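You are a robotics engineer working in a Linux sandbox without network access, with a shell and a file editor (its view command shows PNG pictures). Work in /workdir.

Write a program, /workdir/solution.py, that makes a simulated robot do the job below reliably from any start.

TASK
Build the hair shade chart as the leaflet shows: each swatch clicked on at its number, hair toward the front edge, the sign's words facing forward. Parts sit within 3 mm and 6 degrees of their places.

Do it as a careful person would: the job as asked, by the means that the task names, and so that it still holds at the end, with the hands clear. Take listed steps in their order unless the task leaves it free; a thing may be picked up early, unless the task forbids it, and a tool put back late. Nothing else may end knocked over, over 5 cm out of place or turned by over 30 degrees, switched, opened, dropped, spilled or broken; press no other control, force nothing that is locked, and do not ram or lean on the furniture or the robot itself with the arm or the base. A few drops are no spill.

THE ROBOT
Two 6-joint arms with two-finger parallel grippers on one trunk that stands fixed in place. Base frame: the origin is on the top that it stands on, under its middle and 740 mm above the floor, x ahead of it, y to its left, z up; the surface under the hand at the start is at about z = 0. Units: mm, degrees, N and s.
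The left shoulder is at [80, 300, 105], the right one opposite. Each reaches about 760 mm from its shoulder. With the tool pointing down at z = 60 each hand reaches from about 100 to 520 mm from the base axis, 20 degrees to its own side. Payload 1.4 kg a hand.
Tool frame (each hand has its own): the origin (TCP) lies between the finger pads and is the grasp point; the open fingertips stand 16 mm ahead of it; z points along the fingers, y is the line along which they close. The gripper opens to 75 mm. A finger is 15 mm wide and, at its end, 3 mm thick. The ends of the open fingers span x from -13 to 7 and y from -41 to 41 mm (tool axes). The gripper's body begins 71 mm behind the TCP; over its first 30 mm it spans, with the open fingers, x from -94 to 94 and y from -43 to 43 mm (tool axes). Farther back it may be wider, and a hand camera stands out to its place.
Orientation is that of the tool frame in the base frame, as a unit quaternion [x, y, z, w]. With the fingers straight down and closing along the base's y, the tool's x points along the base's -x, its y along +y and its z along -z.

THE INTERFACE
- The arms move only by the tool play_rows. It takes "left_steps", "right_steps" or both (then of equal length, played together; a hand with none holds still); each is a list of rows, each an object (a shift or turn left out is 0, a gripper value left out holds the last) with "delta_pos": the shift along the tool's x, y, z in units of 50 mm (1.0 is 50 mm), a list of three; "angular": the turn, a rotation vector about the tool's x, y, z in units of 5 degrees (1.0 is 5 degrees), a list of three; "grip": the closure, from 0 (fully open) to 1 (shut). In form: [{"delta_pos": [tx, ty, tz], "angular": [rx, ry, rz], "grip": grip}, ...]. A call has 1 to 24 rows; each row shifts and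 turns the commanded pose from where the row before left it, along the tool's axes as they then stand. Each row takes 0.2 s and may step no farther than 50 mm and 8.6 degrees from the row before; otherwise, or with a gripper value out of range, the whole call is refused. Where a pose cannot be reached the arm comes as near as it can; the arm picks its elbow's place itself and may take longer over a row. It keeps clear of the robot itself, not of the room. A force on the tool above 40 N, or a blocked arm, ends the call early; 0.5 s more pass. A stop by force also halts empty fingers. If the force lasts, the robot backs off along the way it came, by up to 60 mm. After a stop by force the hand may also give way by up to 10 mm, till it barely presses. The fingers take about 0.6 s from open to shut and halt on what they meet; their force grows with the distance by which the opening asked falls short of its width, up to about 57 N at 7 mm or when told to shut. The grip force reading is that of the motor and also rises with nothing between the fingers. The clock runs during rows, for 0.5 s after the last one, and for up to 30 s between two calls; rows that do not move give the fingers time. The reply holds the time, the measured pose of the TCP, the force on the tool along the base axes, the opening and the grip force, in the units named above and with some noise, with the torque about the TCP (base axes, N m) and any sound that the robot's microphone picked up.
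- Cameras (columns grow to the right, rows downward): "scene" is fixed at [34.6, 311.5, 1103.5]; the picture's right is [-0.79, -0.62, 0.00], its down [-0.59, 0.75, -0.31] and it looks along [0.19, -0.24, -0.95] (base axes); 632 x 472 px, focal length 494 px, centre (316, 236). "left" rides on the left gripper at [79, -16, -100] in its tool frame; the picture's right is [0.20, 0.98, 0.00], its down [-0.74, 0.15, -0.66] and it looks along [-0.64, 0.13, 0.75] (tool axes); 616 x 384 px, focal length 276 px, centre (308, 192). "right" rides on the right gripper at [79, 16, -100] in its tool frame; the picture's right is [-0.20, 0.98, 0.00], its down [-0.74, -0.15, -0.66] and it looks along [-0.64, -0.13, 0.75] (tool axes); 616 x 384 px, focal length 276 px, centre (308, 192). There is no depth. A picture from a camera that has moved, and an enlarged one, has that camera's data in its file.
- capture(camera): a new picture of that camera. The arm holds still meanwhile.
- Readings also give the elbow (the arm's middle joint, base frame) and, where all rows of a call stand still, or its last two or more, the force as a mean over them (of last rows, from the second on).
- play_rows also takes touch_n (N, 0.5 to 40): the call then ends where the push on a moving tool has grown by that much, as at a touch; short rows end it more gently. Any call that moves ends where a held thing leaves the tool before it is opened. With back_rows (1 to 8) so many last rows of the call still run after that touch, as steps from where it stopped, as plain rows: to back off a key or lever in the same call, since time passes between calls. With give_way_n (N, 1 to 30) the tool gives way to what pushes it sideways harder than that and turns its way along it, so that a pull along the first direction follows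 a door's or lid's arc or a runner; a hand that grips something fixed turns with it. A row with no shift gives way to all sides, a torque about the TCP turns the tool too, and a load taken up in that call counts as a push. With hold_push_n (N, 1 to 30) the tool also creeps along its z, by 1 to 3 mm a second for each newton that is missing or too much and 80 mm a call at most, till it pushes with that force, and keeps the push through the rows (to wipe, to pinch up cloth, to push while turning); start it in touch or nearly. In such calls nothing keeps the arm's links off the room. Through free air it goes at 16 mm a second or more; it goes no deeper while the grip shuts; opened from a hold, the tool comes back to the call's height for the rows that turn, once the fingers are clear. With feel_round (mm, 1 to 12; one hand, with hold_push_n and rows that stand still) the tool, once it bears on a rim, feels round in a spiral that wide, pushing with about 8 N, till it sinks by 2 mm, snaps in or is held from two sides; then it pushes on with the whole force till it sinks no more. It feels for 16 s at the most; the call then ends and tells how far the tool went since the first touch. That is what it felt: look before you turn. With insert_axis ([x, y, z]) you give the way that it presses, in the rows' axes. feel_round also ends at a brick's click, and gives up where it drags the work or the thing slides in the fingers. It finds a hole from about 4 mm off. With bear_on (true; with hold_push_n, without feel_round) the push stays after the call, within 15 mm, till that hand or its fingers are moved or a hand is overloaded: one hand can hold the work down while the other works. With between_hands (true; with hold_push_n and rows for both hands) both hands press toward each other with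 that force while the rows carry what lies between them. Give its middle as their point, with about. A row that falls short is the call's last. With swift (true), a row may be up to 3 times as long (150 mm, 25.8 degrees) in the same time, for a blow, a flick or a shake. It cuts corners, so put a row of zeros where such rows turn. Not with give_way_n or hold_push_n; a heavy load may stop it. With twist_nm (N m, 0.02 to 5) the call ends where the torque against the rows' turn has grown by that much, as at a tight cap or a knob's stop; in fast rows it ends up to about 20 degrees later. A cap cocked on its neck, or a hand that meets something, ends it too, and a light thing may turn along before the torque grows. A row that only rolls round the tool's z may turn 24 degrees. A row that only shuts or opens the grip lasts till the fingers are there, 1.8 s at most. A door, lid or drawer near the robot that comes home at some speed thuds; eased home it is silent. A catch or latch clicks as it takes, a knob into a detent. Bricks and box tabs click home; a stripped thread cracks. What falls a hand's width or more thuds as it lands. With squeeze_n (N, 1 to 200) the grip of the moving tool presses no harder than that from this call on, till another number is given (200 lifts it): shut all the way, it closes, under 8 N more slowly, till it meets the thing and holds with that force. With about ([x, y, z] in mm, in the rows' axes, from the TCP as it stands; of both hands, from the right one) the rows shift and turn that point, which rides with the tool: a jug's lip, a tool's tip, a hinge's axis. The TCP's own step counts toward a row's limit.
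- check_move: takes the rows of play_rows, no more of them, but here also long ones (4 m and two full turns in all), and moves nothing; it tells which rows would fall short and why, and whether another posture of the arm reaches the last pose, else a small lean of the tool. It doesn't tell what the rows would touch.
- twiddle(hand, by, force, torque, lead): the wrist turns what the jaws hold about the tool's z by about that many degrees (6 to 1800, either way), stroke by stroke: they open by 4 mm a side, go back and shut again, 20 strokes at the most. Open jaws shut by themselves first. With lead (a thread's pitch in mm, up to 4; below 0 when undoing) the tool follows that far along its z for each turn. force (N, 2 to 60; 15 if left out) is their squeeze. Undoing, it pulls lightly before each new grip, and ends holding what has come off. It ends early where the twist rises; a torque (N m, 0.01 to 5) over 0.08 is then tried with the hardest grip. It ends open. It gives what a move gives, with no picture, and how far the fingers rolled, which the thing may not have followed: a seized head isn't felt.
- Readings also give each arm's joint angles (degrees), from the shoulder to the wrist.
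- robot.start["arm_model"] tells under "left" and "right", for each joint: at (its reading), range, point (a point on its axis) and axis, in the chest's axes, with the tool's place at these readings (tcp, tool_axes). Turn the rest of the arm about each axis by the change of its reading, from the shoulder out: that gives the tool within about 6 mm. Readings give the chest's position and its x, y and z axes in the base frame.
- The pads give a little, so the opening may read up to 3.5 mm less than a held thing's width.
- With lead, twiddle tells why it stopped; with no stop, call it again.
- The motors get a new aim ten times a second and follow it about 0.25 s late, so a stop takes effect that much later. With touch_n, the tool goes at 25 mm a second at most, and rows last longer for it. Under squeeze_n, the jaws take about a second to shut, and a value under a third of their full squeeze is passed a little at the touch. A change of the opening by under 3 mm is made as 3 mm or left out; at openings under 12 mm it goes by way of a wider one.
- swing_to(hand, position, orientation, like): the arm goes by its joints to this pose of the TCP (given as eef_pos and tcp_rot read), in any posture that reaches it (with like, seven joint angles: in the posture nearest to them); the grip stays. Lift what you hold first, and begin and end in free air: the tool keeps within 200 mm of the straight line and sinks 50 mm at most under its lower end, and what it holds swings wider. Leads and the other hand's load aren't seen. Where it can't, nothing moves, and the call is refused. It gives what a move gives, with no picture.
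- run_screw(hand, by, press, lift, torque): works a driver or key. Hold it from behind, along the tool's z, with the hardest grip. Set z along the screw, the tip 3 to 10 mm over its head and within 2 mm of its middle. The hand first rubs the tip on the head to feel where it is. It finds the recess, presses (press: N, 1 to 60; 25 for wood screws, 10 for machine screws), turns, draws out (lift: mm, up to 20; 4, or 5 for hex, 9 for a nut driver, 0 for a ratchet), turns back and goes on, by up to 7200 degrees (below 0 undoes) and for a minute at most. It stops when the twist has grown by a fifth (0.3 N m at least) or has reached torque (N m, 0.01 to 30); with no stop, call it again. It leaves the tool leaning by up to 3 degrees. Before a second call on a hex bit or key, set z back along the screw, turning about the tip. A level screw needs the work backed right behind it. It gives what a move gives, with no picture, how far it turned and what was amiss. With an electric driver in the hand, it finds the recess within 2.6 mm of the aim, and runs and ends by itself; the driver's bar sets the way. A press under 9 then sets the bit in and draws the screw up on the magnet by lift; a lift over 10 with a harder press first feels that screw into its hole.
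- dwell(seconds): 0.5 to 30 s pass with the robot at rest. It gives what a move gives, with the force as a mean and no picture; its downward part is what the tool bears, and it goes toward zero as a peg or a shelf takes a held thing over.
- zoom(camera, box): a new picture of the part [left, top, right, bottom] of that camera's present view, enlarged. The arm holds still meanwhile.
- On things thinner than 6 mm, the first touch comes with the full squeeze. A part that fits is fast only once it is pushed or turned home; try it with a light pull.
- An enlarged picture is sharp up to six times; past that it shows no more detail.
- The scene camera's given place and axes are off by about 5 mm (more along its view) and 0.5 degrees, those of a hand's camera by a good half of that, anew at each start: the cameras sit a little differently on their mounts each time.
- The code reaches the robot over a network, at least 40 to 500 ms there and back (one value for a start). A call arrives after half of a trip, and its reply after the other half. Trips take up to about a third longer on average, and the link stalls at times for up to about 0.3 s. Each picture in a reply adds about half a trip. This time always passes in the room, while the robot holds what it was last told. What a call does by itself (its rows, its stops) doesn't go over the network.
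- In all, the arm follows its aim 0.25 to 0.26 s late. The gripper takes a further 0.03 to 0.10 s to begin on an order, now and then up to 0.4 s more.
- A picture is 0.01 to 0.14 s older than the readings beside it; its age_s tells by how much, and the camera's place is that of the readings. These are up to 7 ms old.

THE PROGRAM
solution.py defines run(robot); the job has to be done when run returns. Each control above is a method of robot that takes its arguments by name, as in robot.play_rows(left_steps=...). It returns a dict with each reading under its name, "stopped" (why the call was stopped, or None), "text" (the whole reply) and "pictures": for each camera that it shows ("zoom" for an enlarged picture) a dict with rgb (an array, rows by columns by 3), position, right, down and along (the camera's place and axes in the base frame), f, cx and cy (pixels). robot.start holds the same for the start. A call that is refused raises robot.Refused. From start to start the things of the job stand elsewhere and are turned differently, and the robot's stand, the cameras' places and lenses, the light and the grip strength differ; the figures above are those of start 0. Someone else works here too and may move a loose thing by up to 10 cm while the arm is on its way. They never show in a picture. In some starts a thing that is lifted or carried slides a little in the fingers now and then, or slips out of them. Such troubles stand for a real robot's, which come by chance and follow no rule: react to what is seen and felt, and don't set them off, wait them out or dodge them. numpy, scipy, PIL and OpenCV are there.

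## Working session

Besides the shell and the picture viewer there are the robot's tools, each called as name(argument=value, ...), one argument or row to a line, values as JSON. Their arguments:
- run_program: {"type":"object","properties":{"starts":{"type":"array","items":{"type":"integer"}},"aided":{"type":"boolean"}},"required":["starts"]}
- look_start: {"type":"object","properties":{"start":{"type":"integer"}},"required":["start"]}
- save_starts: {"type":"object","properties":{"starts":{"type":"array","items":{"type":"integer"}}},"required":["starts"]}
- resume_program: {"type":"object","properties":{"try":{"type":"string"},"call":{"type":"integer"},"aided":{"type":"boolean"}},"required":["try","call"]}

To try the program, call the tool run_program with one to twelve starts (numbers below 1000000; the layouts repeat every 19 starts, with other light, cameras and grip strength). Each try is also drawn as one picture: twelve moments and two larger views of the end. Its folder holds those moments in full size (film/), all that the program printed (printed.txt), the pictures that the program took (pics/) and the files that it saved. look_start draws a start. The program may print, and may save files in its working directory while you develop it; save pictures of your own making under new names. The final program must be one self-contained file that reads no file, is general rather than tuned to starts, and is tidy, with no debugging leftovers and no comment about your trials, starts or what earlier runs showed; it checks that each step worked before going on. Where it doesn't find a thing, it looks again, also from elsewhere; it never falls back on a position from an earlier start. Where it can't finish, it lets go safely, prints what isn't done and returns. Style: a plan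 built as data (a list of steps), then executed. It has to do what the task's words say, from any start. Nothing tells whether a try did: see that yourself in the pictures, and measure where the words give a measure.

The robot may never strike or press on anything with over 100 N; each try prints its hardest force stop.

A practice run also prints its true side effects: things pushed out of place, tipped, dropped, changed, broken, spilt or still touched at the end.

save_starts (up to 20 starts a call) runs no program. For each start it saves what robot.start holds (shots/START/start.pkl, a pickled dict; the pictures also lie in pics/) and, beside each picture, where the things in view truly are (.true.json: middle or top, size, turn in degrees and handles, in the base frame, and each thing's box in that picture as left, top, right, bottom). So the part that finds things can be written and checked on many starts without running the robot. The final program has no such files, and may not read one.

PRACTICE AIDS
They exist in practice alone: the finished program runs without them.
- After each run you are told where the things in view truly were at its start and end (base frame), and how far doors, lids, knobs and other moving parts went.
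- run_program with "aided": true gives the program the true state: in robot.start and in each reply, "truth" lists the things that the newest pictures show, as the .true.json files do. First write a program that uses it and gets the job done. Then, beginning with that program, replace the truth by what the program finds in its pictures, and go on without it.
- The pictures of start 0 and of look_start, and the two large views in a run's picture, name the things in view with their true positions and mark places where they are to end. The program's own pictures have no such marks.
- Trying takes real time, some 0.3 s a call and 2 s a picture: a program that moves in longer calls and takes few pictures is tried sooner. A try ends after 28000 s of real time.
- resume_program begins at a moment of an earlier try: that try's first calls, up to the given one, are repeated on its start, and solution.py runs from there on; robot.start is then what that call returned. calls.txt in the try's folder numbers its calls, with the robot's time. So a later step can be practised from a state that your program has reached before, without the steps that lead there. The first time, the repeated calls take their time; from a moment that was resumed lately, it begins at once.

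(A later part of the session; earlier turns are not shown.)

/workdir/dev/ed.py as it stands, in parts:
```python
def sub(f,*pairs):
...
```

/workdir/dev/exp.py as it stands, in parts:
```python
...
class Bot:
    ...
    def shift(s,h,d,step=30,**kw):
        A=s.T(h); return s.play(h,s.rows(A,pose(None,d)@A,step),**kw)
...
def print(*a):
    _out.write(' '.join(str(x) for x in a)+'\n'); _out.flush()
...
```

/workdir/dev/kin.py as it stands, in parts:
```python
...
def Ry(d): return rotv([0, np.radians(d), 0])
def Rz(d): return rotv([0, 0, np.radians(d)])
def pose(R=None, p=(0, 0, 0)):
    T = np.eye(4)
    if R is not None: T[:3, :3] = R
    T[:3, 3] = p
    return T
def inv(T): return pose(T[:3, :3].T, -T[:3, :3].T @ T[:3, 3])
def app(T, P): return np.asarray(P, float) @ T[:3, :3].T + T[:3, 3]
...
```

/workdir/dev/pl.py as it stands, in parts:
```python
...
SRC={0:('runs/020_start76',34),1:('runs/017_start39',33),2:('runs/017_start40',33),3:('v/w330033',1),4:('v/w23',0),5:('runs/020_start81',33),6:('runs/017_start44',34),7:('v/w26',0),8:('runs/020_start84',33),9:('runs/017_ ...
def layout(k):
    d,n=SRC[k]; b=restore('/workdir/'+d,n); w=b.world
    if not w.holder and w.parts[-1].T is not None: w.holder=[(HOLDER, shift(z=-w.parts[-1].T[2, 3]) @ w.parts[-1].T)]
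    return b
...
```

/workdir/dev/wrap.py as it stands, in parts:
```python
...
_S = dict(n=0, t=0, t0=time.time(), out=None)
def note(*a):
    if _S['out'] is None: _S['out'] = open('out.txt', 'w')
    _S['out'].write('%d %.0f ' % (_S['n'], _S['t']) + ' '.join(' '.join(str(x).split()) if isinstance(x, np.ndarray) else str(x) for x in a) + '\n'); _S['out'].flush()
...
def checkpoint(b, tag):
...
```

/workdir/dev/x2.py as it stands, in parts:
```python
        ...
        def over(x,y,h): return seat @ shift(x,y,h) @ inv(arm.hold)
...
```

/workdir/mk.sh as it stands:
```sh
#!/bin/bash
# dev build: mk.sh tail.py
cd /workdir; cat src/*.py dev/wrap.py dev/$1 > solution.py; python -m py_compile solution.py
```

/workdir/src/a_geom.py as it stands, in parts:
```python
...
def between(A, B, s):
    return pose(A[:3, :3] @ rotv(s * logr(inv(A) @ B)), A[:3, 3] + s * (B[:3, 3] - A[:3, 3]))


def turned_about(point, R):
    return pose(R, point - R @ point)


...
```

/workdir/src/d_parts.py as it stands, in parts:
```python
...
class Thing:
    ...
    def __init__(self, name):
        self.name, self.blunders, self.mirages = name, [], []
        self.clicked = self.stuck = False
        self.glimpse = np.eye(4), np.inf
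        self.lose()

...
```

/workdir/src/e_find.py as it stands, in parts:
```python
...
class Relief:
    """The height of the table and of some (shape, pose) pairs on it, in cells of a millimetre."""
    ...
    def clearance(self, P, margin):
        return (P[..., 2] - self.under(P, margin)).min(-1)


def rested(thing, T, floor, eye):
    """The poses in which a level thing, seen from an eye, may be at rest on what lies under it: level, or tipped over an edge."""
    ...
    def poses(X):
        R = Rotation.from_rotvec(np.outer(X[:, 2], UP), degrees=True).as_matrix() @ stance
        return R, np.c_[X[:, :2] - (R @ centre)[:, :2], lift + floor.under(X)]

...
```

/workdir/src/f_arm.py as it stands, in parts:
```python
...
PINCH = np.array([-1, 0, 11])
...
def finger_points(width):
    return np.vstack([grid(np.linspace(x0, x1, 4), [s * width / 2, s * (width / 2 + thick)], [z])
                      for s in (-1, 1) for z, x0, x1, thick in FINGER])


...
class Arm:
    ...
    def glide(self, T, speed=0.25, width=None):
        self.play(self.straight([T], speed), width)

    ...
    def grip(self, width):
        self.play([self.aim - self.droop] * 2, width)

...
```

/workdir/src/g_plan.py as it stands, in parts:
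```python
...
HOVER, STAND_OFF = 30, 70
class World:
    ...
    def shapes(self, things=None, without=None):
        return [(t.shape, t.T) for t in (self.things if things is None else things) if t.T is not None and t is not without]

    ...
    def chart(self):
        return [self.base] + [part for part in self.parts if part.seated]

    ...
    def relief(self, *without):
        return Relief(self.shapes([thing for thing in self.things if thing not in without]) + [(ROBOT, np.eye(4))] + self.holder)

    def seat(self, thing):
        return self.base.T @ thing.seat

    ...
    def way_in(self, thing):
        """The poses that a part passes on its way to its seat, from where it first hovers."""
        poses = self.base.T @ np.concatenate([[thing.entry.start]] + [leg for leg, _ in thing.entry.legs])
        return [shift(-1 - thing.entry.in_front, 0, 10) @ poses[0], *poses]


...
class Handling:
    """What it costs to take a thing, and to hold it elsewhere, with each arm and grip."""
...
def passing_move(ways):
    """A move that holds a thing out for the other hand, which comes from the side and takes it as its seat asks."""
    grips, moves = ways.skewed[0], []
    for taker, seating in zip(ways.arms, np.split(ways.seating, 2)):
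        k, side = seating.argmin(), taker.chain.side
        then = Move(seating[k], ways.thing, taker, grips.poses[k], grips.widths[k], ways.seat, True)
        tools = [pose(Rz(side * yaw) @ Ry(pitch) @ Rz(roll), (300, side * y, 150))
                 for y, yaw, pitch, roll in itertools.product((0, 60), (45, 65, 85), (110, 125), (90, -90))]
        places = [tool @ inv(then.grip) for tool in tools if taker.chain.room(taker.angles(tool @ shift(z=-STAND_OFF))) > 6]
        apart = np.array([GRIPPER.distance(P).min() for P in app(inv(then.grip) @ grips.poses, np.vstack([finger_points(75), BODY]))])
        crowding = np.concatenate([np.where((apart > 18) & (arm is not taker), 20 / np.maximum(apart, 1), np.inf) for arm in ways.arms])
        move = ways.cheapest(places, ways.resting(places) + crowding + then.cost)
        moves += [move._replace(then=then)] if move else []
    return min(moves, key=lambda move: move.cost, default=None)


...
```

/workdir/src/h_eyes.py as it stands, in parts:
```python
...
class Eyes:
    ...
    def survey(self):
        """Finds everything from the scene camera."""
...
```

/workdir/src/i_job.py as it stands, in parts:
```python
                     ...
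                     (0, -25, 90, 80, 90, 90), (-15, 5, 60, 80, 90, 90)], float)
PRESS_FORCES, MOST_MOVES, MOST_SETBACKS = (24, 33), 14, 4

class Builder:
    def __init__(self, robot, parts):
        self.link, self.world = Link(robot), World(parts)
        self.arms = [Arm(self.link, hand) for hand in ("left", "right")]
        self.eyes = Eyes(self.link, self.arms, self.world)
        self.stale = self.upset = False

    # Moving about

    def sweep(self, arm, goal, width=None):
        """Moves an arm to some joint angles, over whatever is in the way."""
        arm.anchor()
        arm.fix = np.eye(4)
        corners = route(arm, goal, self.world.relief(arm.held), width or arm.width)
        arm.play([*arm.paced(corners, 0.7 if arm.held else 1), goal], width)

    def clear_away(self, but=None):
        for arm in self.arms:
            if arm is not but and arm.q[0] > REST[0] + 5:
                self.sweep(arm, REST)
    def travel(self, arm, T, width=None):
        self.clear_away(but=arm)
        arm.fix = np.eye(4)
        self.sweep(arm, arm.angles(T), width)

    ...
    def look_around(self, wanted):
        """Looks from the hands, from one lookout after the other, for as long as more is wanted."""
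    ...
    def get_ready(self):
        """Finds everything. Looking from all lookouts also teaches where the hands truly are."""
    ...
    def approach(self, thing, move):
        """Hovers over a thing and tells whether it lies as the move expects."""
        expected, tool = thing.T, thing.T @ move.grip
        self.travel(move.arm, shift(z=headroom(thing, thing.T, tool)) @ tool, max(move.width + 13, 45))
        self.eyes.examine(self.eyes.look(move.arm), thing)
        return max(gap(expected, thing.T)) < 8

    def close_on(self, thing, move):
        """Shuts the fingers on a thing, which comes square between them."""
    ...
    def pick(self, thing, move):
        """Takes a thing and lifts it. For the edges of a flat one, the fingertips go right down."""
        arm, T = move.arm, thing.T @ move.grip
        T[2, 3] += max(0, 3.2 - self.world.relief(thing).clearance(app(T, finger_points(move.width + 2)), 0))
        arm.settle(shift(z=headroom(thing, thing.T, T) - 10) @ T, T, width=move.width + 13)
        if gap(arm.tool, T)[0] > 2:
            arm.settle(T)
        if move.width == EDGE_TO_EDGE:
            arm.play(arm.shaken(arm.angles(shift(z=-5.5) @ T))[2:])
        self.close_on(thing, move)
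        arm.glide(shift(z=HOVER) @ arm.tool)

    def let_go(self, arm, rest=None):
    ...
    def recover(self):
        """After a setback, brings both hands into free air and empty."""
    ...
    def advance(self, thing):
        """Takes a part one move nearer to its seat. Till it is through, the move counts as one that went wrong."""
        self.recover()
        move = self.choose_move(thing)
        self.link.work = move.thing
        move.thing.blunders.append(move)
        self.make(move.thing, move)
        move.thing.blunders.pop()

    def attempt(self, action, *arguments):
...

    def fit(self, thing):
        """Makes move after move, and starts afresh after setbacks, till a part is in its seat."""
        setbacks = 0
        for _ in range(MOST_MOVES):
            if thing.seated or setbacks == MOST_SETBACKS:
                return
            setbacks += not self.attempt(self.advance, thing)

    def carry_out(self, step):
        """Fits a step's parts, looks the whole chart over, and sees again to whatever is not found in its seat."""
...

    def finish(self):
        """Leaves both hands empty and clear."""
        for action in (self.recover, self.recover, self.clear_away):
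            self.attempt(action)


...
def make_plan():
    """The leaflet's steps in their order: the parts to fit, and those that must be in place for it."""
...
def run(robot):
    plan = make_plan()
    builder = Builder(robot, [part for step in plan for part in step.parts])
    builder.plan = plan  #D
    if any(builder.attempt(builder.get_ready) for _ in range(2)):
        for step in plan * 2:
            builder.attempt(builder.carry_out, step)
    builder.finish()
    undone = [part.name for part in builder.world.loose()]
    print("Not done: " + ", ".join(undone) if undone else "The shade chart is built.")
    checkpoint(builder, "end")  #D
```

```bash
cd /workdir && cat dev/lib.py; echo ---; cat dev/pl.py; echo ---; cat dev/ed.py; echo ---; cat dev/rep.py; nproc; free -g
```

```text
import glob, json, pickle, time, sys, os
for _f in sorted(glob.glob('/workdir/src/*.py')): exec(compile(open(_f).read(),_f,'exec'))
exec(open('/workdir/dev/wrap.py').read())
def note(*a): print(*a)
_snap=snap
def snap(*a): pass
def called(*a): pass
def make_parts(): return [p for s in make_plan() for p in s.parts]
def record(*a): pass
def loadpic(f):
    f=f[:-4] if f.endswith('.png') else f
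    p=json.load(open(f+'.json')); p={k:np.array(v) if isinstance(v,list) else v for k,v in p.items()}
    p['rgb']=cv2.imread(f+'.png')[:,:,::-1].copy(); return p
def save(im,n='a'): cv2.imwrite(f'/workdir/v/{n}.png',np.ascontiguousarray(im[:,:,::-1]) if im.ndim==3 else im)
def tile(ims,cols):
    h=max(i.shape[0] for i in ims); w=max(i.shape[1] for i in ims)
    M=np.zeros((h*((len(ims)+cols-1)//cols),w*cols,3),np.uint8)
    for k,i in enumerate(ims): M[k//cols*h:k//cols*h+i.shape[0],k%cols*w:k%cols*w+i.shape[1]]=i if i.ndim==3 else i[...,None]
    return M
def draw(v,parts,blockers=(),s=1,im=None,col=(0,255,0),text=None):
    if im is None:
        im=v.rgb.copy(); im[v.covered>0]=im[v.covered>0]//2+np.array([40,0,0],np.uint8)
        im=cv2.resize(im,None,fx=s,fy=s,interpolation=cv2.INTER_CUBIC if s>1 else cv2.INTER_AREA)
    if parts:
        P,D=v.outline(parts,blockers); uv=v.project(P)
        for u in uv[v.shows(uv)]: cv2.circle(im,tuple(int(x) for x in np.rint(((u+.5)*s-.5)*16)),12,col,-1,cv2.LINE_AA,4)
    if text: cv2.putText(im,text,(3,12),0,.45,(255,255,0))
    return im
def rect(v,F,xr,yr,s):
    X,Y=np.meshgrid(np.arange(xr[1],xr[0],-1/s),np.arange(yr[1],yr[0],-1/s),indexing='ij')
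    return v.colours(v.project(app(F,np.stack([X,Y,0*X],-1)))).astype(np.uint8)
def runpics(run):
    """(call, name, kw, readings, picture file) for each picture of a run that saved log.pkl"""
    d=glob.glob(f'/workdir/runs/{run:03d}_*')[0]
    log=pickle.load(open(d+'/log.pkl','rb'))
    fs=sorted([f for f in glob.glob(d+'/pics/*.png') if not os.path.basename(f).startswith('000_')],key=lambda f:int(os.path.basename(f).split('_')[0]))
    out=[];last=None
    for n,name,kw,e in log:
        if 'left_eef_pos' in e: last=e
        if name in('capture','zoom') and len(out)<len(fs): out.append((n,name,kw,last,fs[len(out)]))
    return out,log
def readT(e,h): return pose(Rotation.from_quat(e[h+'_tcp_rot']).as_matrix(),e[h+'_eef_pos'])

def coverfingers(v,T,w):
    for s in(-1,1):
        P=np.array([(9,0,17),(-6,0,17),(9,4,17),(-6,4,17),(14,0,-65),(-65,0,-65),(18,26,-65),(-65,26,-65)],float)
        P[:,1]=s*(P[:,1]+w/2); v.cover(app(T,P),3*v.f/130)
    v.cover(app(T,grid([-94,5],[-60,60],[-66,-80])),5)
def mosaic(s):
    fs=sorted(glob.glob(f'/workdir/runs/006_start{s}/pics/*zoom.png'))
    return stitch(loadpic(sorted(glob.glob(f'/workdir/runs/006_start{s}/pics/*scene.png'))[-1]),[loadpic(f) for f in fs],3)
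SV=[0,1,2,6,7,9,12,14,16,17]
def truth(s):
    T={}
    for cam in ['scene','left','right']:
        for t in json.load(open(f'/workdir/shots/{s%19}/pics/000_{cam}.true.json'))['things']: T[(t['name'],tuple(t['centre']))]=t
    return list(T.values())
def calls(d):
    f=open(d+'/log.pkl','rb'); out=[]
    while True:
        try: out.append(pickle.load(f))
        except EOFError: return out
def pictures(d):
    fs=sorted(glob.glob(d+'/my/*.png'))
    out=[];last=None
    for n,name,kw,e in calls(d):
        if 'left_eef_pos' in e: last=e
        if name in('capture','zoom') and len(out)<len(fs): out.append((n,kw['camera'],last,fs[len(out)]))
    return out
def rundir(r,s): return '/workdir/runs/%03d_start%d'%(r,s)
class Replay:
    """Gives the recorded pictures in their order; a move sets the readings to those of the next picture."""
    class Refused(Exception): pass
    def __init__(s,d,start,after=0):
        s.pics=[p for p in pictures(d) if p[0]>after]; s.start=pickle.load(open(d+'/start.pkl','rb')); s.n=0; s.moved=True
        if '021_' in d:
            k={}; out=[]
            for p in s.pics:
                if 'zoom' not in p[3]: k[p[1]]=k.get(p[1],0)+1
                if k[p[1]]<6: out.append(p)
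            s.pics=out
    def __getattr__(s,name):
        def f(**kw):
            if name not in('capture','zoom'):
                while s.pics and 'zoom' in s.pics[0][3]: s.pics.pop(0)
                s.moved=True; return s.pics[0][2] if s.pics else s.e
            if name=='capture' and not s.moved: return dict(text='',pictures={kw['camera']:loadpic(s.file)})
            s.moved=False
            if name=='zoom' and not (s.pics and 'zoom' in s.pics[0][3]): return dict(text='',pictures={'zoom':loadpic(s.file)})
            s.n,c,s.e,file=s.pics.pop(0); s.file=file; assert c==kw['camera'],(s.n,c,kw)
            return dict(text='',pictures={'zoom' if name=='zoom' else c:loadpic(file)})
        return f
SURVEYS=[(21,s) for s in (20, 330033, 110011, 550055, 27, 69, 80, 87, 86, 47, 2, 16)]
OLD=[(16,s) for s in (20,330033,110011,23,550055,69,48,6006,8008,37,33,36)]+[(12,s) for s in (27,19,21,24,25,26)]+[(10,2)]
def alltruth(s):
    T={}
    for k in os.listdir('/workdir/shots'):
        if int(k)%19==s%19:
            for cam in ['scene','left','right']:
                for t in json.load(open(f'/workdir/shots/{k}/pics/000_{cam}.true.json'))['things']: T[(t['name'],tuple(np.round(np.array(t['centre'])/4)))]=t
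    return list(T.values())
def errors(w,s):
    """rigid offset of the world from the truth, and each thing's remaining error"""
    tr=alltruth(s); ts=[t for t in [w.base]+w.parts if t.T is not None]
    C=np.array([app(t.T,(t.shape.lo+t.shape.hi)/2 if not isinstance(t,Swatch) else (-19.3,0,8.5)) for t in ts]); key=lambda t:type(t).__name__.lower() if not isinstance(t,Sign) else 'chart sign'
    cand=[np.array([x['centre'] for x in tr if key(t) in x['name']]) for t in ts]
    M=shift(*(cand[0][0]-C[0])[:2])
    for _ in range(3):
        D=np.array([c[norm(c-p).argmin()] for c,p in zip(cand,app(M,C))]); ok=norm(D-app(M,C))<25
        a,b=C[ok]-C[ok].mean(0),D[ok]-D[ok].mean(0); R=Rz(np.degrees(np.angle(((b[:,0]+1j*b[:,1])*(a[:,0]-1j*a[:,1])).sum())))
        M=pose(R,(D[ok].mean(0)-R@C[ok].mean(0))*(1,1,0))
    w.M=M; return np.r_[(C[0]-app(M,C[0]))[:2],-yaw_of(M)],{t.name:e for t,e in zip(ts,app(M,C)-D)}
def sights(r,s,kind=None,name=''):
    f=open(rundir(r,s)+'/sights.pkl','rb'); out=[]
    while True:
        try: x=pickle.load(f); out+=x if isinstance(x,list) else [x]
        except EOFError: break
    P={n:f for n,c,e,f in pictures(rundir(r,s))}
    for x in out: x['pic']=P[x['n']]; x['id']=(r,s,x['n'])
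    return [x for x in out if kind in (None,x['kind']) and name in x['name']]
def sview(x):
    v=View(loadpic(x['pic'])); v.T=x['VT']; v.covered=cv2.imdecode(x['covered'],0); return v
def sworld(x):
    w=World(make_parts())
    for t in w.things: t.T,t.seated=x['world'][t.name]
    return w,[t for t in w.things if t.name==x['name']][0]
---
exec(open('/workdir/dev/lib.py').read())
SRC={0:('runs/020_start76',34),1:('runs/017_start39',33),2:('runs/017_start40',33),3:('v/w330033',1),4:('v/w23',0),5:('runs/020_start81',33),6:('runs/017_start44',34),7:('v/w26',0),8:('runs/020_start84',33),9:('runs/017_start47',32),10:('runs/020_start86',32),11:('runs/020_start87',32),12:('v/w69',0),13:('runs/017_start32',34),14:('v/w33',0),16:('v/w16',0),17:('v/w36',0),18:('v/w37',0)}
def layout(k):
    d,n=SRC[k]; b=restore('/workdir/'+d,n); w=b.world
    if not w.holder and w.parts[-1].T is not None: w.holder=[(HOLDER, shift(z=-w.parts[-1].T[2, 3]) @ w.parts[-1].T)]
    return b
if __name__=='__main__':
  S=list(SRC)[int(sys.argv[1][1])::2] if sys.argv[1][0]=='h' else [int(s) for s in sys.argv[1].split(',')]
  for s in S:
    b=layout(s); w=b.world; out=[]; t0=time.time(); n=0; worst=0
    for t in w.parts:
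        if t.T is None: out.append(t.name+':unseen'); t.T=w.seat(t); t.seated=True; continue
        cs=[];hs=''
        for k in range(8):
            t1=time.time(); m=clearing_move(w,b.arms,t) or onward_move(w,b.arms,t); worst=max(worst,time.time()-t1)
            if m is None: cs.append(np.inf); break
            cs.append(m.cost); m.thing.T=m.target; n+=1; hs+=m.arm.hand[0]+('H' if app(m.grip,PINCH)[0]<-20 else '')+('Z' if m.width==17 else '')+('(%s %s %d)'%(m.thing.name,np.round(m.target[:2,3]),tilt_of(m.target)) if m.thing is not t else '')
            if m.final: break
        if cs[0]>3.6 or len(cs)>2 or 'H' in hs or 'Z' in hs or '(' in hs: out.append('%s:%s %s'%(t.name,hs,np.round(cs,1)))
        t.T=w.seat(t); t.seated=True
    print(s,'moves',n,'%.0fs worst %.0f'%(time.time()-t0,worst),'; '.join(out),flush=True)
---
def sub(f,*pairs):
    p='/workdir/'+(f if '/' in f else 'src/'+f+'.py'); s=open(p).read()
    for a,b in zip(pairs[::2],pairs[1::2]):
        if isinstance(a,tuple):
            assert s.count(a[0])==1,(s.count(a[0]),a[0]); i=s.index(a[0]); j=s.index(a[1],i) if a[1] else len(s); s=s[:i]+b+s[j:]
        else:
            assert s.count(a)==1,(s.count(a),a); s=s.replace(a,b)
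    open(p,'w').write(s)
---
import sys,re,glob
def report(d):
    out=[];cur=None
    for l in open(d+'/out.txt'):
        p=l.split(None,2)
        if len(p)<3 or not p[0].isdigit(): continue
        r=p[2].strip()
        if r.startswith('== CHECKPOINT'):
            n=re.sub(r' real.*','',r[14:]).replace('swatch ','').replace(' strip','')
            if n!=cur: out.append(' '+n+':'); cur=n
        elif r.startswith('move'): out.append(r.split()[1][0].upper() if 'True' in r else r.split()[1][0])
        elif r.startswith('DOWN'): out.append('.')
        elif r.startswith('pressed'): out.append('+' if 'True' in r else '-')
        elif r.startswith('SETBACK'): out.append('[%s %s]'%(p[0],r[8:60]))
        elif r.startswith('hunt') and cur: out.append('h')
        elif r.startswith('SLID'): out.append('~')
        elif r.startswith('chart'): out.append('/')
        elif r.startswith('!!') and 'snap' not in r and 'stopped' not in r: out.append('{%s %s}'%(p[0],r[3:60]))
        elif 'Traceback' in r: out.append('CRASH')
    print(d.split('/')[-1],'t',p[1],''.join(out))
for a in sys.argv[1:]:
    for d in sorted(glob.glob('/workdir/runs/%s*'%a)): report(d)
2
               total        used        free      shared  buff/cache   available
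Mem:               3           0           3           0           0           3
Swap:              0           0           0
```

```bash
cd /workdir && cat > dev/t16.py <<'EOF'
import sys; A=sys.argv; sys.argv=['x']; __name__='x'
exec(open('/workdir/dev/pl.py').read())
rng=np.random.default_rng(int(A[1]))
for s in list(SRC)[int(A[1])%2::2]:
    b=layout(s); w=b.world; t=w.parts[-1]; b.link.state=dict(b.link.state)
    for p in w.parts[:-1]: p.T=w.seat(p); p.seated=True
    T0=t.T
    for face in (90,-90):
        yaw=rng.normal()*35
        T=pose(Rz(yaw)@Ry(face)); c=T0[:3,3]+(rng.uniform(-80,50),rng.uniform(-20,250)*(rng.random()<.4),0); T[:3,3]=c-app(T,t.middle); T[2,3]=8
        F=Relief(w.shapes(w.trays+w.chart()[:-2])+w.holder)
        t.T=rested(t,T,F,c+(0,0,1000))[-1]
        H=Handling(w,b.arms,t); m=passing_move(H); G=H.skewed[0]
        print(s,face,round(yaw),c.round(),T0[:3,3].round(),'NONE' if m is None else 'ok')
        if m is None:
            for a,tk,se in zip(b.arms,np.split(H.taking,2),np.split(H.seating,2)):
                ok=np.isfinite(tk); print('   take',a.hand,sorted({(int(round(G.poses[k][2,1])),int(round(np.degrees(np.arctan2(G.poses[k][1,2],abs(G.poses[k][0,2])))))) for k in np.flatnonzero(ok)}), round(tk.min(),1))
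                ok=np.isfinite(se); d={}
                for k in np.flatnonzero(ok): key=(int(round(G.poses[k][0,1])),int(round(np.degrees(np.arctan2(G.poses[k][1,2],-G.poses[k][2,2]))))); d[key]=min(d.get(key,(99,)),(round(se[k],1),int(round(app(G.poses[k],PINCH)[1]))))
                print('   seat',a.hand,d)
EOF
python dev/t16.py 0 2>&1 | sed 's/np.float64//g' | cut -c1-700
```

```text
0 90 4 [ 420. -240.    6.] [ 465. -232.    6.] ok
0 -90 -19 [ 503. -232.    6.] [ 465. -232.    6.] ok
2 90 -25 [523. -43.   6.] [ 481. -244.    6.] NONE
   take left [] inf
   seat left {(1, -53): ((1.0), 45), (1, -49): ((0.8), 45), (1, -45): ((0.8), 45), (1, -41): ((0.9), 45), (-1, -26): ((0.8), 45), (-1, -30): ((0.7), 45), (-1, -34): ((0.5), 45), (-1, -38): ((0.6), 45), (-1, -41): ((1.1), 15), (-1, -45): ((1.2), 15), (1, -64): ((1.5), 45), (1, -60): ((1.3), 45), (1, -56): ((1.1), 45), (-1, -49): ((5.1), 15), (1, -71): ((5.6), 45), (1, -68): ((2.4), 45)}
   take right [(-1, 23), (-1, 26), (-1, 30), (-1, 34), (-1, 38)] 0.8
   seat right {(-1, 68): ((4.2), -45), (-1, 64): ((1.7), -45), (-1, 60): ((1.5), -45), (-1, 56): ((1.4), -45), (-1, 53): ((1.2), -45), (-1, 49): ((1.0), -45), (-1, 45): ((0.8), -45), (-1, 41): ((0.7), -45), (-1, 38): ((0.5), -45), (-1, 34): ((0.4), -45), (-1, 30): ((0.7), -60), (-1, 26): ((2.2), -60), (-1, 71): ((5.9), -45)}
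2 -90 -81 [405. -67.   6.] [ 481. -244.    6.] ok
4 90 -19 [ 461. -239.    6.] [ 470. -239.    6.] NONE
   take left [] inf
   seat left {(-1, -34): ((0.7), -45), (-1, -38): ((0.6), -45), (-1, -41): ((0.7), -45), (-1, -45): ((0.7), -45), (-1, -49): ((0.8), -45), (-1, -52): ((0.8), -45), (-1, -56): ((1.0), -45), (-1, -60): ((1.3), -45), (1, -64): ((1.8), 45), (1, -60): ((1.7), 45), (1, -56): ((1.7), 30), (1, -53): ((1.7), 30), (1, -49): ((2.2), 15), (1, -71): ((6.4), 30), (1, -68): ((2.6), 45)}
   take right [(-1, -22), (-1, -19), (-1, -15), (-1, -11), (-1, -7), (-1, -4), (-1, 0), (-1, 4), (-1, 8), (-1, 11), (-1, 15), (-1, 19), (-1, 23), (-1, 26), (-1, 30), (-1, 34), (-1, 38), (-1, 41), (-1, 45), (1, -22), (1, -19), (1, -15), (1, -11), (1, -7), (1, -4), (1, 0), (1, 4), (1, 7), (1, 11), (1, 15), (1, 19), (1, 23), (1, 26), (1, 30), (1, 34), (1, 37), (1, 41), (1, 45), (1, 49)] 0.0
   seat right {(-1, 68): ((4.0), -45), (-1, 64): ((2.3), -45), (-1, 60): ((1.5), -45), (-1, 56): ((1.3), -45), (-1, 53): ((1.2), -45), (-1, 49): ((1.0), -45), (-1, 45): ((0.8), -45), (-1, 41): ((0.6), -45), (-1, 38): ((0.9), -60), (-1, 34): ((2.4), -60), (-1, 71): ((5.9), -45)}
4 -90 -4 [ 407. -239.    6.] [ 470. -239.    6.] NONE
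   take left [] inf
   seat left {(-1, -34): ((0.7), -45), (-1, -38): ((0.6), -45), (-1, -41): ((0.7), -45), (-1, -45): ((0.7), -45), (-1, -49): ((0.8), -45), (-1, -52): ((0.8), -45), (-1, -56): ((1.0), -45), (-1, -60): ((1.3), -45), (1, -64): ((1.8), 45), (1, -60): ((1.7), 45), (1, -56): ((1.7), 30), (1, -53): ((1.7), 30), (1, -49): ((2.2), 15), (1, -71): ((6.4), 30), (1, -68): ((2.6), 45)}
   take right [(-1, -34), (-1, -30), (-1, -26), (-1, -22), (-1, -19), (-1, -15), (-1, -11), (-1, -7), (-1, -4), (-1, 0), (-1, 4), (-1, 7), (-1, 11), (-1, 15), (-1, 19), (-1, 23), (-1, 26), (-1, 30), (-1, 34), (-1, 37), (-1, 41), (-1, 45), (1, -41), (1, -38), (1, -34), (1, -30), (1, -26), (1, -22), (1, -19), (1, -15), (1, -11), (1, -7), (1, -4), (1, 0), (1, 4), (1, 8), (1, 11), (1, 15), (1, 19), (1, 23), (1, 26), (1, 30), (1, 34)] 0.0
   seat right {(-1, 68): ((4.0), -45), (-1, 64): ((2.3), -45), (-1, 60): ((1.5), -45), (-1, 56): ((1.3), -45), (-1, 53): ((1.2), -45), (-1, 49): ((1.0), -45), (-1, 45): ((0.8), -45), (-1, 41): ((0.6), -45), (-1, 38): ((0.9), -60), (-1, 34): ((2.4), -60), (-1, 71): ((5.9), -45)}
6 90 32 [ 452. -242.    6.] [ 482. -242.    6.] ok
6 -90 -16 [486. -76.   6.] [ 482. -242.    6.] ok
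8 90 -6 [ 481. -126.    6.] [ 467. -248.    6.] ok
8 -90 -23 [502. -16.   6.] [ 467. -248.    6.] ok
10 90 -44 [ 425. -103.    6.] [ 463. -244.    6.] NONE
   take left [] inf
   seat left {(1, -56): ((1.2), 45), (-1, -34): ((1.2), 30), (-1, -38): ((0.9), 45), (-1, -41): ((1.2), -45), (-1, -45): ((3.3), 15), (1, -64): ((1.5), 45), (1, -60): ((1.3), 45), (1, -53): ((1.3), 45), (1, -49): ((2.0), 45), (-1, -49): ((5.1), 15), (1, -71): ((5.6), 45), (1, -68): ((3.8), 45)}
   take right [(-1, -11), (-1, -7), (-1, -4), (-1, 0), (-1, 4), (-1, 8), (-1, 11), (-1, 15), (-1, 19), (-1, 23), (-1, 26), (-1, 30), (-1, 34), (-1, 38), (-1, 41), (-1, 45), (-1, 49), (-1, 53)] 0.0
   seat right {(-1, 68): ((4.0), -45), (-1, 64): ((1.6), -45), (-1, 60): ((1.4), -45), (-1, 56): ((1.2), -45), (-1, 53): ((1.1), -45), (-1, 49): ((0.9), -45), (-1, 45): ((0.7), -45), (-1, 41): ((0.6), -45), (-1, 38): ((0.7), -60), (-1, 34): ((1.4), -60), (-1, 71): ((6.6), -30)}
10 -90 9 [ 499. -244.    6.] [ 463. -244.    6.] ok
12 90 63 [508. -96.   6.] [ 479. -288.    6.] NONE
   take left [(1, -38), (1, -34), (1, -30), (1, -26)] 1.1
   seat left {(1, -53): ((1.0), 45), (1, -49): ((0.9), 45), (1, -45): ((1.1), 45), (1, -64): ((1.5), 45), (1, -60): ((1.3), 45), (1, -56): ((1.2), 45), (-1, -30): ((0.6), 45), (-1, -34): ((0.6), 45), (-1, -38): ((0.6), 45), (-1, -41): ((1.5), 15), (-1, -45): ((3.7), 15), (-1, -49): ((5.5), 15), (1, -71): ((5.6), 45), (1, -68): ((3.8), 45), (1, -41): ((2.0), 60)}
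   take right [(-1, -41), (-1, -38), (-1, -34), (-1, -30), (-1, -26), (-1, -22), (-1, -19), (-1, -15), (-1, -11), (1, -38), (1, -34), (1, -30), (1, -26), (1, -22), (1, -19), (1, -15), (1, -11), (1, -7)] 0.0
   seat right {(1, 15): ((0.9), -60), (1, 19): ((0.7), -45), (1, 22): ((0.8), -60), (1, 26): ((0.8), -45), (1, 30): ((0.8), -45), (1, 34): ((0.8), -45), (1, 38): ((0.9), -45), (-1, 68): ((4.0), -45), (-1, 64): ((1.6), -45), (-1, 60): ((1.4), -45), (-1, 56): ((1.2), -45), (-1, 53): ((1.1), -45), (-1, 49): ((0.9), -45), (-1, 45): ((0.7), -45), (-1, 41): ((0.6), -45), (-1, 38): ((0.4), -45), (-1, 34): ((0.3), -45), (-1, 30): ((0.7), -60), (-1, 26): ((1.7), -60), (1, 41): ((4.6), -45), (-1, 71): ((6.6), -30)}
12 -90 0 [ 407. -217.    6.] [ 479. -288.    6.] ok
14 90 15 [ 493. -244.    6.] [ 469. -287.    6.] ok
14 -90 -15 [ 415. -287.    6.] [ 469. -287.    6.] ok
17 90 12 [ 485. -244.    6.] [ 478. -244.    6.] ok
17 -90 22 [ 412. -244.    6.] [ 478. -244.    6.] ok
```

```bash
cd /workdir && cat > /tmp/e.py <<'EOF'
exec(open('/workdir/dev/ed.py').read())
sub('g_plan','''    for taker, seating in zip(ways.arms, np.split(ways.seating, 2)):
        k, side = seating.argmin(), taker.chain.side
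''','''    for (taker, seating), rank in itertools.product(zip(ways.arms, np.split(ways.seating, 2)), range(0, 32, 4)):
        k, side = seating.argsort()[rank], taker.chain.side
''')
EOF
python /tmp/e.py; (python dev/t15.py 0 > /tmp/o0 2>&1 & python dev/t15.py 1 > /tmp/o1 2>&1; wait); cat /tmp/o0 /tmp/o1 | cut -c1-260
```

```text
0 90 [ 420. -240.] right 1.5 [ 0.99 -0.13 0. ] 0.0 [19. 9. 93. 70. 74. 50.] 8.0 | [ 0. -0.56 -0.83] 45.0 [ 48. -3. 138. -20. 56. -105.] [45. 54. 43. 30.] 12.6s
0 -90 [ 503. -232.] right 1.4 [-0.97 0.26 0. ] -25.0 [ 18. -1. 104. 68. 59. -35.] 8.0 | [ 0. -0.56 -0.83] 45.0 [ 43. 1. 136. -24. 68. 82.] [32. 63. 41. 69.] 12.9s
2 90 [523. -43.] right 4.9 [0.92 0.38 0. ] -50.0 [ 23. 11. 94. 73. 47. -110.] 1.0 | [ 0. -0.79 -0.61] 45.0 [ 27. 1. 132. -6. 37. 61.] [ 30. 103. 39. 87.] 12.8s
2 -90 [405. -67.] right 1.4 [-0.98 0.2 0. ] -25.0 [ 33. 13. 87. 72. 60. -41.] 4.0 | [ 0. -0.56 -0.83] 45.0 [ 43. -18. 152. -22. 88. 90.] [23. 60. 42. 65.] 12.8s
4 90 [ 461. -239.] right 2.5 [ 1. -0. 0.] -50.0 [15. 12. 93. 73. 69. 55.] 4.0 | [ 0. -0.71 -0.71] 15.0 [ 47. -4. 140. -18. 55. -103.] [36. 67. 44. 54.] 13.0s
4 -90 [ 407. -239.] right 2.3 [-0.98 0.2 0. ] -50.0 [ 22. 4. 98. 72. 61. -46.] 5.0 | [ 0. -0.71 -0.71] 15.0 [ 42. -0. 137. -22. 68. 83.] [17. 61. 42. 62.] 13.0s
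6 90 [ 452. -242.] right 1.4 [ 1. -0. 0.] 0.0 [20. 11. 92. 71. 71. 47.] 7.0 | [ 0. -0.5 -0.87] 45.0 [ 49. -6. 141. -20. 57. -101.] [48. 66. 44. 34.] 13.3s
6 -90 [486. -76.] right 1.3 [-0.97 0.26 0. ] -25.0 [ 32. 11. 90. 71. 61. -38.] 6.0 | [ 0. -0.5 -0.87] 45.0 [ 44. -18. 152. -23. 89. 93.] [23. 61. 41. 67.] 13.4s
8 90 [ 481. -126.] right 1.8 [ 1. -0. 0.] -25.0 [17. 18. 85. 74. 70. 48.] 3.0 | [ 0. -0.56 -0.83] 45.0 [ 47. -7. 142. -21. 54. -104.] [45. 68. 44. 59.] 13.6s
8 -90 [502. -16.] right 4.0 [-0.95 0.32 0. ] -50.0 [ 18. -8. 113. 63. 58. -32.] 13.0 | [ 0. -0.56 -0.83] 45.0 [ 41. -3. 139. -27. 67. 82.] [31. 86. 40. 95.] 13.6s
10 90 [ 425. -103.] right 2.3 [0.98 0.2 0. ] -50.0 [ 29. 11. 92. 69. 62. -102.] 7.0 | [ 0. -0.79 -0.61] 45.0 [ 25. 5. 128. -3. 35. 58.] [30. 93. 42. 79.] 13.2s
10 -90 [ 499. -244.] right 1.8 [-0.97 0.26 0. ] -50.0 [ 28. 13. 89. 72. 60. -50.] 4.0 | [ 0. -0.61 -0.79] 45.0 [ 40. -15. 150. -22. 84. 87.] [22. 86. 41. 92.] 13.4s
12 90 [507.71 -95.54   5.9 ] NONE 90.0 0.04614419200274351
12 -90 [ 407. -217.] right 1.4 [-0.95 0.32 0. ] -25.0 [ 29. 12. 90. 70. 57. -45.] 6.0 | [ 0. -0.56 -0.83] 45.0 [ 45. -19. 152. -23. 90. 90.] [21. 66. 40. 72.] 13.1s
14 90 [ 493. -244.] right 1.7 [ 0.99 -0.13 0. ] 0.0 [24. 13. 87. 69. 75. 40.] 8.0 | [ 0. -0.61 -0.79] 45.0 [ 57. -4. 141. -24. 82. -91.] [42. 52. 43. 32.] 13.6s
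14 -90 [ 415. -287.] right 1.7 [-0.97 0.26 0. ] -25.0 [ 31. 11. 89. 69. 59. -46.] 8.0 | [ 0. -0.61 -0.79] 45.0 [ 41. -14. 150. -22. 85. 90.] [22. 64. 41. 69.] 13.9s
17 90 [ 485. -244.] right 1.7 [ 0.99 -0.13 0. ] 0.0 [24. 15. 85. 73. 74. 41.] 5.0 | [ 0. -0.61 -0.79] 45.0 [ 59. -8. 144. -25. 84. -91.] [42. 52. 43. 32.] 14.0s
17 -90 [ 412. -244.] right 1.6 [-0.97 0.26 0. ] -25.0 [ 31. 13. 87. 72. 59. -45.] 4.0 | [ 0. -0.61 -0.79] 45.0 [ 42. -19. 153. -22. 87. 90.] [21. 64. 41. 69.] 14.0s
1 90 [ 514. -193.] right 1.4 [ 1. -0.07 0. ] 0.0 [21. 9. 93. 69. 73. 44.] 8.0 | [ 0. -0.5 -0.87] 45.0 [ 50. -5. 141. -21. 57. -101.] [48. 63. 44. 31.] 13.0s
1 -90 [ 445. -193.] right 1.4 [-0.99 0.13 0. ] -25.0 [ 24. 1. 101. 72. 66. -31.] 5.0 | [ 0. -0.5 -0.87] 45.0 [ 44. -1. 138. -25. 69. 85.] [33. 55. 43. 59.] 13.3s
3 90 [ 400. -250.] right 1.5 [ 0.99 -0.13 0. ] 0.0 [26. 20. 79. 74. 72. 29.] 3.0 | [ 0. -0.5 -0.87] 45.0 [ 60. -10. 145. -26. 85. -94.] [47. 56. 43. 29.] 12.9s
3 -90 [ 499. -250.] right 1.4 [-0.95 0.32 0. ] -25.0 [ 22. 7. 94. 73. 55. -54.] 3.0 | [ 0. -0.5 -0.87] 45.0 [ 54. -10. 146. -27. 98. 91.] [19. 64. 40. 71.] 12.9s
5 90 [ 440. -210.] right 1.4 [ 1. -0.07 0. ] 0.0 [21. 10. 91. 69. 72. 49.] 8.0 | [ 0. -0.5 -0.87] 45.0 [ 50. -6. 141. -21. 59. -105.] [48. 63. 44. 31.] 13.5s
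5 -90 [ 424. -245.] right 1.3 [-0.95 0.32 0. ] -25.0 [ 29. 11. 91. 69. 57. -40.] 8.0 | [ 0. -0.5 -0.87] 45.0 [ 45. -18. 152. -24. 92. 89.] [22. 64. 40. 71.] 12.9s
7 90 [ 492. -123.] right 1.9 [0.98 0.2 0. ] -50.0 [ 30. 12. 91. 71. 61. -108.] 6.0 | [ 0. -0.75 -0.66] 45.0 [ 27. -3. 135. -10. 35. 62.] [32. 91. 42. 77.] 13.5s
7 -90 [ 523.82 -129.43    6.  ] NONE 90.0 inf
9 90 [ 442. -188.] right 1.6 [0.99 0.13 0. ] -25.0 [ 33. 10. 91. 71. 65. -111.] 4.0 | [ 0. -0.61 -0.79] 45.0 [ 29. 1. 132. -11. 38. 60.] [41. 60. 43. 46.] 12.9s
9 -90 [410. -84.] right 1.2 [-0.95 0.32 0. ] -25.0 [ 20. 2. 100. 71. 58. -40.] 5.0 | [ 0. -0.38 -0.92] 45.0 [ 55. -7. 143. -28. 98. 91.] [22. 60. 40. 68.] 12.8s
11 90 [ 480. -109.] right 1.8 [ 1. -0. 0.] 0.0 [26. 35. 68. 74. 53. 30.] 2.0 | [ 0. -0.5 -0.87] 45.0 [ 50. -16. 136. 6. 80. -100.] [48. 58. 33. 33.] 12.7s
11 -90 [ 435. -250.] right 1.3 [-0.95 0.32 0. ] -25.0 [ 21. -4. 107. 59. 59. -28.] 17.0 | [ 0. -0.5 -0.87] 45.0 [ 40. 1. 135. -24. 68. 80.] [36. 64. 40. 71.] 12.9s
13 90 [ 490. -287.] right 1.6 [ 1. -0.07 0. ] 0.0 [21. 9. 93. 68. 72. 45.] 10.0 | [ 0. -0.56 -0.83] 45.0 [ 45. -3. 139. -18. 52. -105.] [45. 61. 44. 33.] 13.2s
13 -90 [ 488. -256.] right 1.5 [-0.97 0.26 0. ] -25.0 [ 30. 15. 85. 73. 58. -51.] 4.0 | [ 0. -0.56 -0.83] 45.0 [ 40. -15. 150. -22. 84. 90.] [23. 63. 41. 69.] 13.0s
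16 90 [ 487. -281.] right 1.9 [0.98 0.2 0. ] -25.0 [ 29. 11. 91. 73. 61. -107.] 4.0 | [ 0. -0.75 -0.66] 60.00000000000001 [ 28. 0. 132. -8. 38. 62.] [36. 82. 42. 69.] 12.6s
16 -90 [ 376. -281.] right 1.3 [-0.95 0.32 0. ] -25.0 [ 29. 10. 91. 69. 58. -40.] 8.0 | [ 0. -0.5 -0.87] 45.0 [ 45. -19. 152. -23. 90. 90.] [23. 64. 40. 71.] 13.2s
18 90 [ 429. -242.] right 1.7 [0.98 0.2 0. ] -25.0 [ 32. 9. 92. 71. 60. -110.] 4.0 | [ 0. -0.66 -0.75] 45.0 [ 29. -0. 133. -11. 40. 57.] [38. 64. 42. 53.] 13.8s
18 -90 [ 518. -242.] right 1.3 [-0.99 0.13 0. ] -25.0 [ 26. -2. 102. 69. 65. -25.] 8.0 | [ 0. -0.5 -0.87] 45.0 [ 45. -2. 139. -26. 72. 77.] [33. 55. 43. 59.] 14.0s
```

```bash
cd /workdir && cat > /tmp/e.py <<'EOF'
exec(open('/workdir/dev/ed.py').read())
sub('i_job',
'''PRESS_FORCES, MOST_MOVES, MOST_SETBACKS = (24, 33), 14, 4''','''PRESS_FORCES, SETBACK_EFFORT = (24, 33), 3''',
'''        arm, T = move.arm, thing.T @ move.grip
        T[2, 3] += max(0, 3.2 - self.world.relief(thing).clearance(app(T, finger_points(move.width + 2)), 0))
''','''        arm, T, relief = move.arm, thing.T @ move.grip, self.world.relief(thing)
        T[2, 3] += max(0, 3.2 - relief.clearance(app(T, finger_points(move.width + 2)), 0))
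''',
'''        self.close_on(thing, move)
        arm.glide(shift(z=HOVER) @ arm.tool)
''','''        self.close_on(thing, move)
        arm.glide(shift(z=np.clip(8 - relief.clearance(app(thing.T, thing.shape.corners), 0), HOVER, 65)) @ arm.tool)
''',
'''        self.upset = False

    def choose_move(self, thing):
        checkpoint(self, thing.name)  #D
        if thing.T is None or self.stale:
            self.survey()
            self.look_around(lambda: thing.evidence < 0)
''','''        self.upset = False

    def take_stock(self):
        self.recover()
        if self.stale:
            self.survey()

    # Following the plan

    def choose_move(self, thing):
        checkpoint(self, thing.name)  #D
        if thing.T is None or thing.blunders:
            self.look_around(lambda: thing.evidence < 0)
''',
'''        self.recover()
        move = self.choose_move(thing)
''','''        move = self.choose_move(thing)
''',
('    def fit(self, thing):','    def finish(self):'),
'''    def carry_out(self, plan, patience):
        """Always works on the plan's first part that isn't in its seat. After each step or setback, everything is looked over."""
        while any(self.attempt(self.take_stock) for _ in range(3)):
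            due = [(step, part) for step in plan for part in step.parts
                   if not part.seated and part.effort < patience and all(need.seated for need in step.needs)]
            if not due:
                return
            step, part = due[0]
            part.effort += 1 if self.attempt(self.advance, part) else SETBACK_EFFORT
            self.stale |= all(part.seated for part in step.parts)

''',
'''        for step in plan * 2:
            builder.attempt(builder.carry_out, step)
''','''        for patience in (13, 28):
            builder.carry_out(plan, patience)
''')
sub('d_parts','''        self.name, self.blunders, self.mirages = name, [], []''','''        self.name, self.blunders, self.mirages, self.effort = name, [], [], 0''')
EOF
python /tmp/e.py
cat > dev/x7.py <<'EOF'
def run(robot):
    _S['robot']=robot
    try:
        plan=make_plan(); b=Builder(robot,[p for s in plan for p in s.parts]); b.plan=plan; w=b.world
        b.get_ready()
        sign=w.parts[-1]; rng=np.random.default_rng(int(abs(robot.start['left_eef_pos'][0]*100))); home=sign.T
        for p in w.parts[-3:-1]:
            for k in range(5):
                if not p.seated: b.attempt(b.take_stock); b.attempt(b.advance,p)
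        for cycle in range(3):
            m=b.choose_move(sign); b.approach(sign,m); b.pick(sign,m); sign.seated=False; arm=m.arm
            s=rng.uniform(0.05,0.45); T=between(shift(z=45)@home,shift(-30)@w.way_in(sign)[0],s); T=shift(-20)@T@turned_about(np.zeros(3),Ry(rng.choice([-14,14])))
            b.travel(arm,T@inv(arm.hold)); arm.grip(30); note('DROPPED',cycle,s,T[:3,3],T[:3,2])
            sign.blunders.append(m); b.upset=b.stale=True; sign.effort=0
            b.carry_out(plan[-1:],10)
            note('CYCLE',cycle,sign.seated)
            if not sign.seated: break
        b.finish()
    except Exception: note(traceback.format_exc())
    raise SystemError
EOF
./mk.sh x7.py
```

```text
(no output)
```

run_program(
  starts=[60,105],
)

```text
start 60: the program crashed; ended at 719 s after 348 calls; force stops 0; side effects: none; picture: runs/025_start60/film.png
truly, at the start (base frame, mm): chart base middle [341.0, 93.0, 15.0], turned -91.0 degrees; sign post middle [378.0, -404.0, 35.0], turned 65.0 degrees; sign post middle [431.0, -414.0, 35.0], turned 96.0 degrees; chart sign middle [470.0, -240.0, 37.0], turned -90.0 degrees; fashion shade strip middle [335.0, 380.0, 16.0], turned -90.0 degrees; natural shade strip middle [227.0, 380.0, 16.0], turned -90.0 degrees; warm shade strip middle [517.0, 445.0, 15.0], turned 120.0 degrees; hair swatch middle [299.0, -291.0, 14.0], turned -90.0 degrees; hair swatch middle [385.0, -238.0, 14.0], turned -90.0 degrees; hair swatch middle [385.0, -132.0, 14.0], turned -90.0 degrees; hair swatch middle [213.0, -291.0, 14.0], turned -90.0 degrees; hair swatch middle [299.0, -185.0, 14.0], turned -90.0 degrees; hair swatch middle [299.0, -238.0, 14.0], turned -90.0 degrees; hair swatch middle [213.0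, -238.0, 14.0], turned -90.0 degrees; hair swatch middle [385.0, -291.0, 14.0], turned -90.0 degrees; hair swatch middle [213.0, -132.0, 14.0], turned -90.0 degrees
truly, at the end (base frame, mm): chart base middle [341.0, 93.0, 15.0], turned -91.0 degrees; sign post middle [467.0, -9.0, 51.0], turned 89.0 degrees; sign post middle [470.0, 191.0, 51.0], turned -90.0 degrees; chart sign middle [527.0, -195.0, 24.0], turned -83.0 degrees; fashion shade strip middle [335.0, 380.0, 16.0], turned -90.0 degrees; natural shade strip middle [227.0, 380.0, 16.0], turned -90.0 degrees; warm shade strip middle [517.0, 445.0, 15.0], turned 120.0 degrees; hair swatch middle [299.0, -291.0, 14.0], turned -90.0 degrees; hair swatch middle [385.0, -238.0, 14.0], turned -90.0 degrees; hair swatch middle [204.0, -186.0, 14.0], turned -89.0 degrees; hair swatch middle [299.0, -132.0, 14.0], turned -90.0 degrees; hair swatch middle [385.0, -132.0, 14.0], turned -90.0 degrees; hair swatch middle [213.0, -291.0, 14.0], turned -90.0 degrees; hair swatch middle [299.0, -185.0, 14.0], turned -90.0 degrees; hair swatch middle [299.0, -238.0, 14.0], turned -90.0 degrees; hair swatch middle [213.0, -238.0, 14.0], turned -90.0 degrees
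Setback: stopped in row 1 (right hand): the held thing left the tool; the commanded pose is now the measured one
Setback: it is not to be seen
Setback: the fingers missed it
Setback: the fingers missed it
Traceback (most recent call last):
  File "solution.py", line 2106, in run
    raise SystemError
SystemError

start 105: the program crashed; ended at 561 s after 301 calls; force stops 0; side effects: none; picture: runs/025_start105/film.png
truly, at the start (base frame, mm): chart base middle [355.0, 52.0, 15.0], turned -90.0 degrees; sign post middle [480.0, -422.0, 9.0], turned -138.0 degrees; sign post middle [297.0, -339.0, 41.0], turned -136.0 degrees; chart sign middle [470.0, -240.0, 37.0], turned -90.0 degrees; fashion shade strip middle [336.0, 373.0, 16.0], turned -90.0 degrees; natural shade strip middle [228.0, 373.0, 16.0], turned -90.0 degrees; warm shade strip middle [471.0, 428.0, 16.0], turned -85.0 degrees; hair swatch middle [299.0, -291.0, 14.0], turned -90.0 degrees; hair swatch middle [385.0, -238.0, 14.0], turned -90.0 degrees; hair swatch middle [213.0, -185.0, 14.0], turned -90.0 degrees; hair swatch middle [299.0, -132.0, 14.0], turned -90.0 degrees; hair swatch middle [385.0, -132.0, 14.0], turned -90.0 degrees; hair swatch middle [213.0, -291.0, 14.0], turned -90.0 degrees; hair swatch middle [299.0, -185.0, 14.0], turned -90.0 degrees; hair swatch middle [299.0, -238.0, 14.0], turned -90.0 degrees; hair swatch middle [213.0, -238.0, 14.0], turned -90.0 degrees
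truly, at the end (base frame, mm): chart base middle [355.0, 52.0, 15.0], turned -90.0 degrees; sign post middle [483.0, -49.0, 51.0], turned 90.0 degrees; sign post middle [483.0, 151.0, 51.0], turned -91.0 degrees; chart sign middle [512.0, -159.0, 24.0], turned -94.0 degrees; fashion shade strip middle [336.0, 373.0, 16.0], turned -90.0 degrees; natural shade strip middle [228.0, 373.0, 16.0], turned -90.0 degrees; warm shade strip middle [471.0, 428.0, 16.0], turned -85.0 degrees; hair swatch middle [299.0, -291.0, 14.0], turned -90.0 degrees; hair swatch middle [385.0, -238.0, 14.0], turned -90.0 degrees; hair swatch middle [213.0, -185.0, 14.0], turned -90.0 degrees; hair swatch middle [299.0, -132.0, 14.0], turned -90.0 degrees; hair swatch middle [385.0, -132.0, 14.0], turned -90.0 degrees; hair swatch middle [213.0, -291.0, 14.0], turned -90.0 degrees; hair swatch middle [299.0, -185.0, 14.0], turned -90.0 degrees; hair swatch middle [299.0, -238.0, 14.0], turned -90.0 degrees; hair swatch middle [213.0, -238.0, 14.0], turned -90.0 degrees
Setback: the fingers missed it
Setback: it is not to be seen
Setback: it is not where it seemed to be
Traceback (most recent call last):
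  File "solution.py", line 2106, in run
    raise SystemError
SystemError
```

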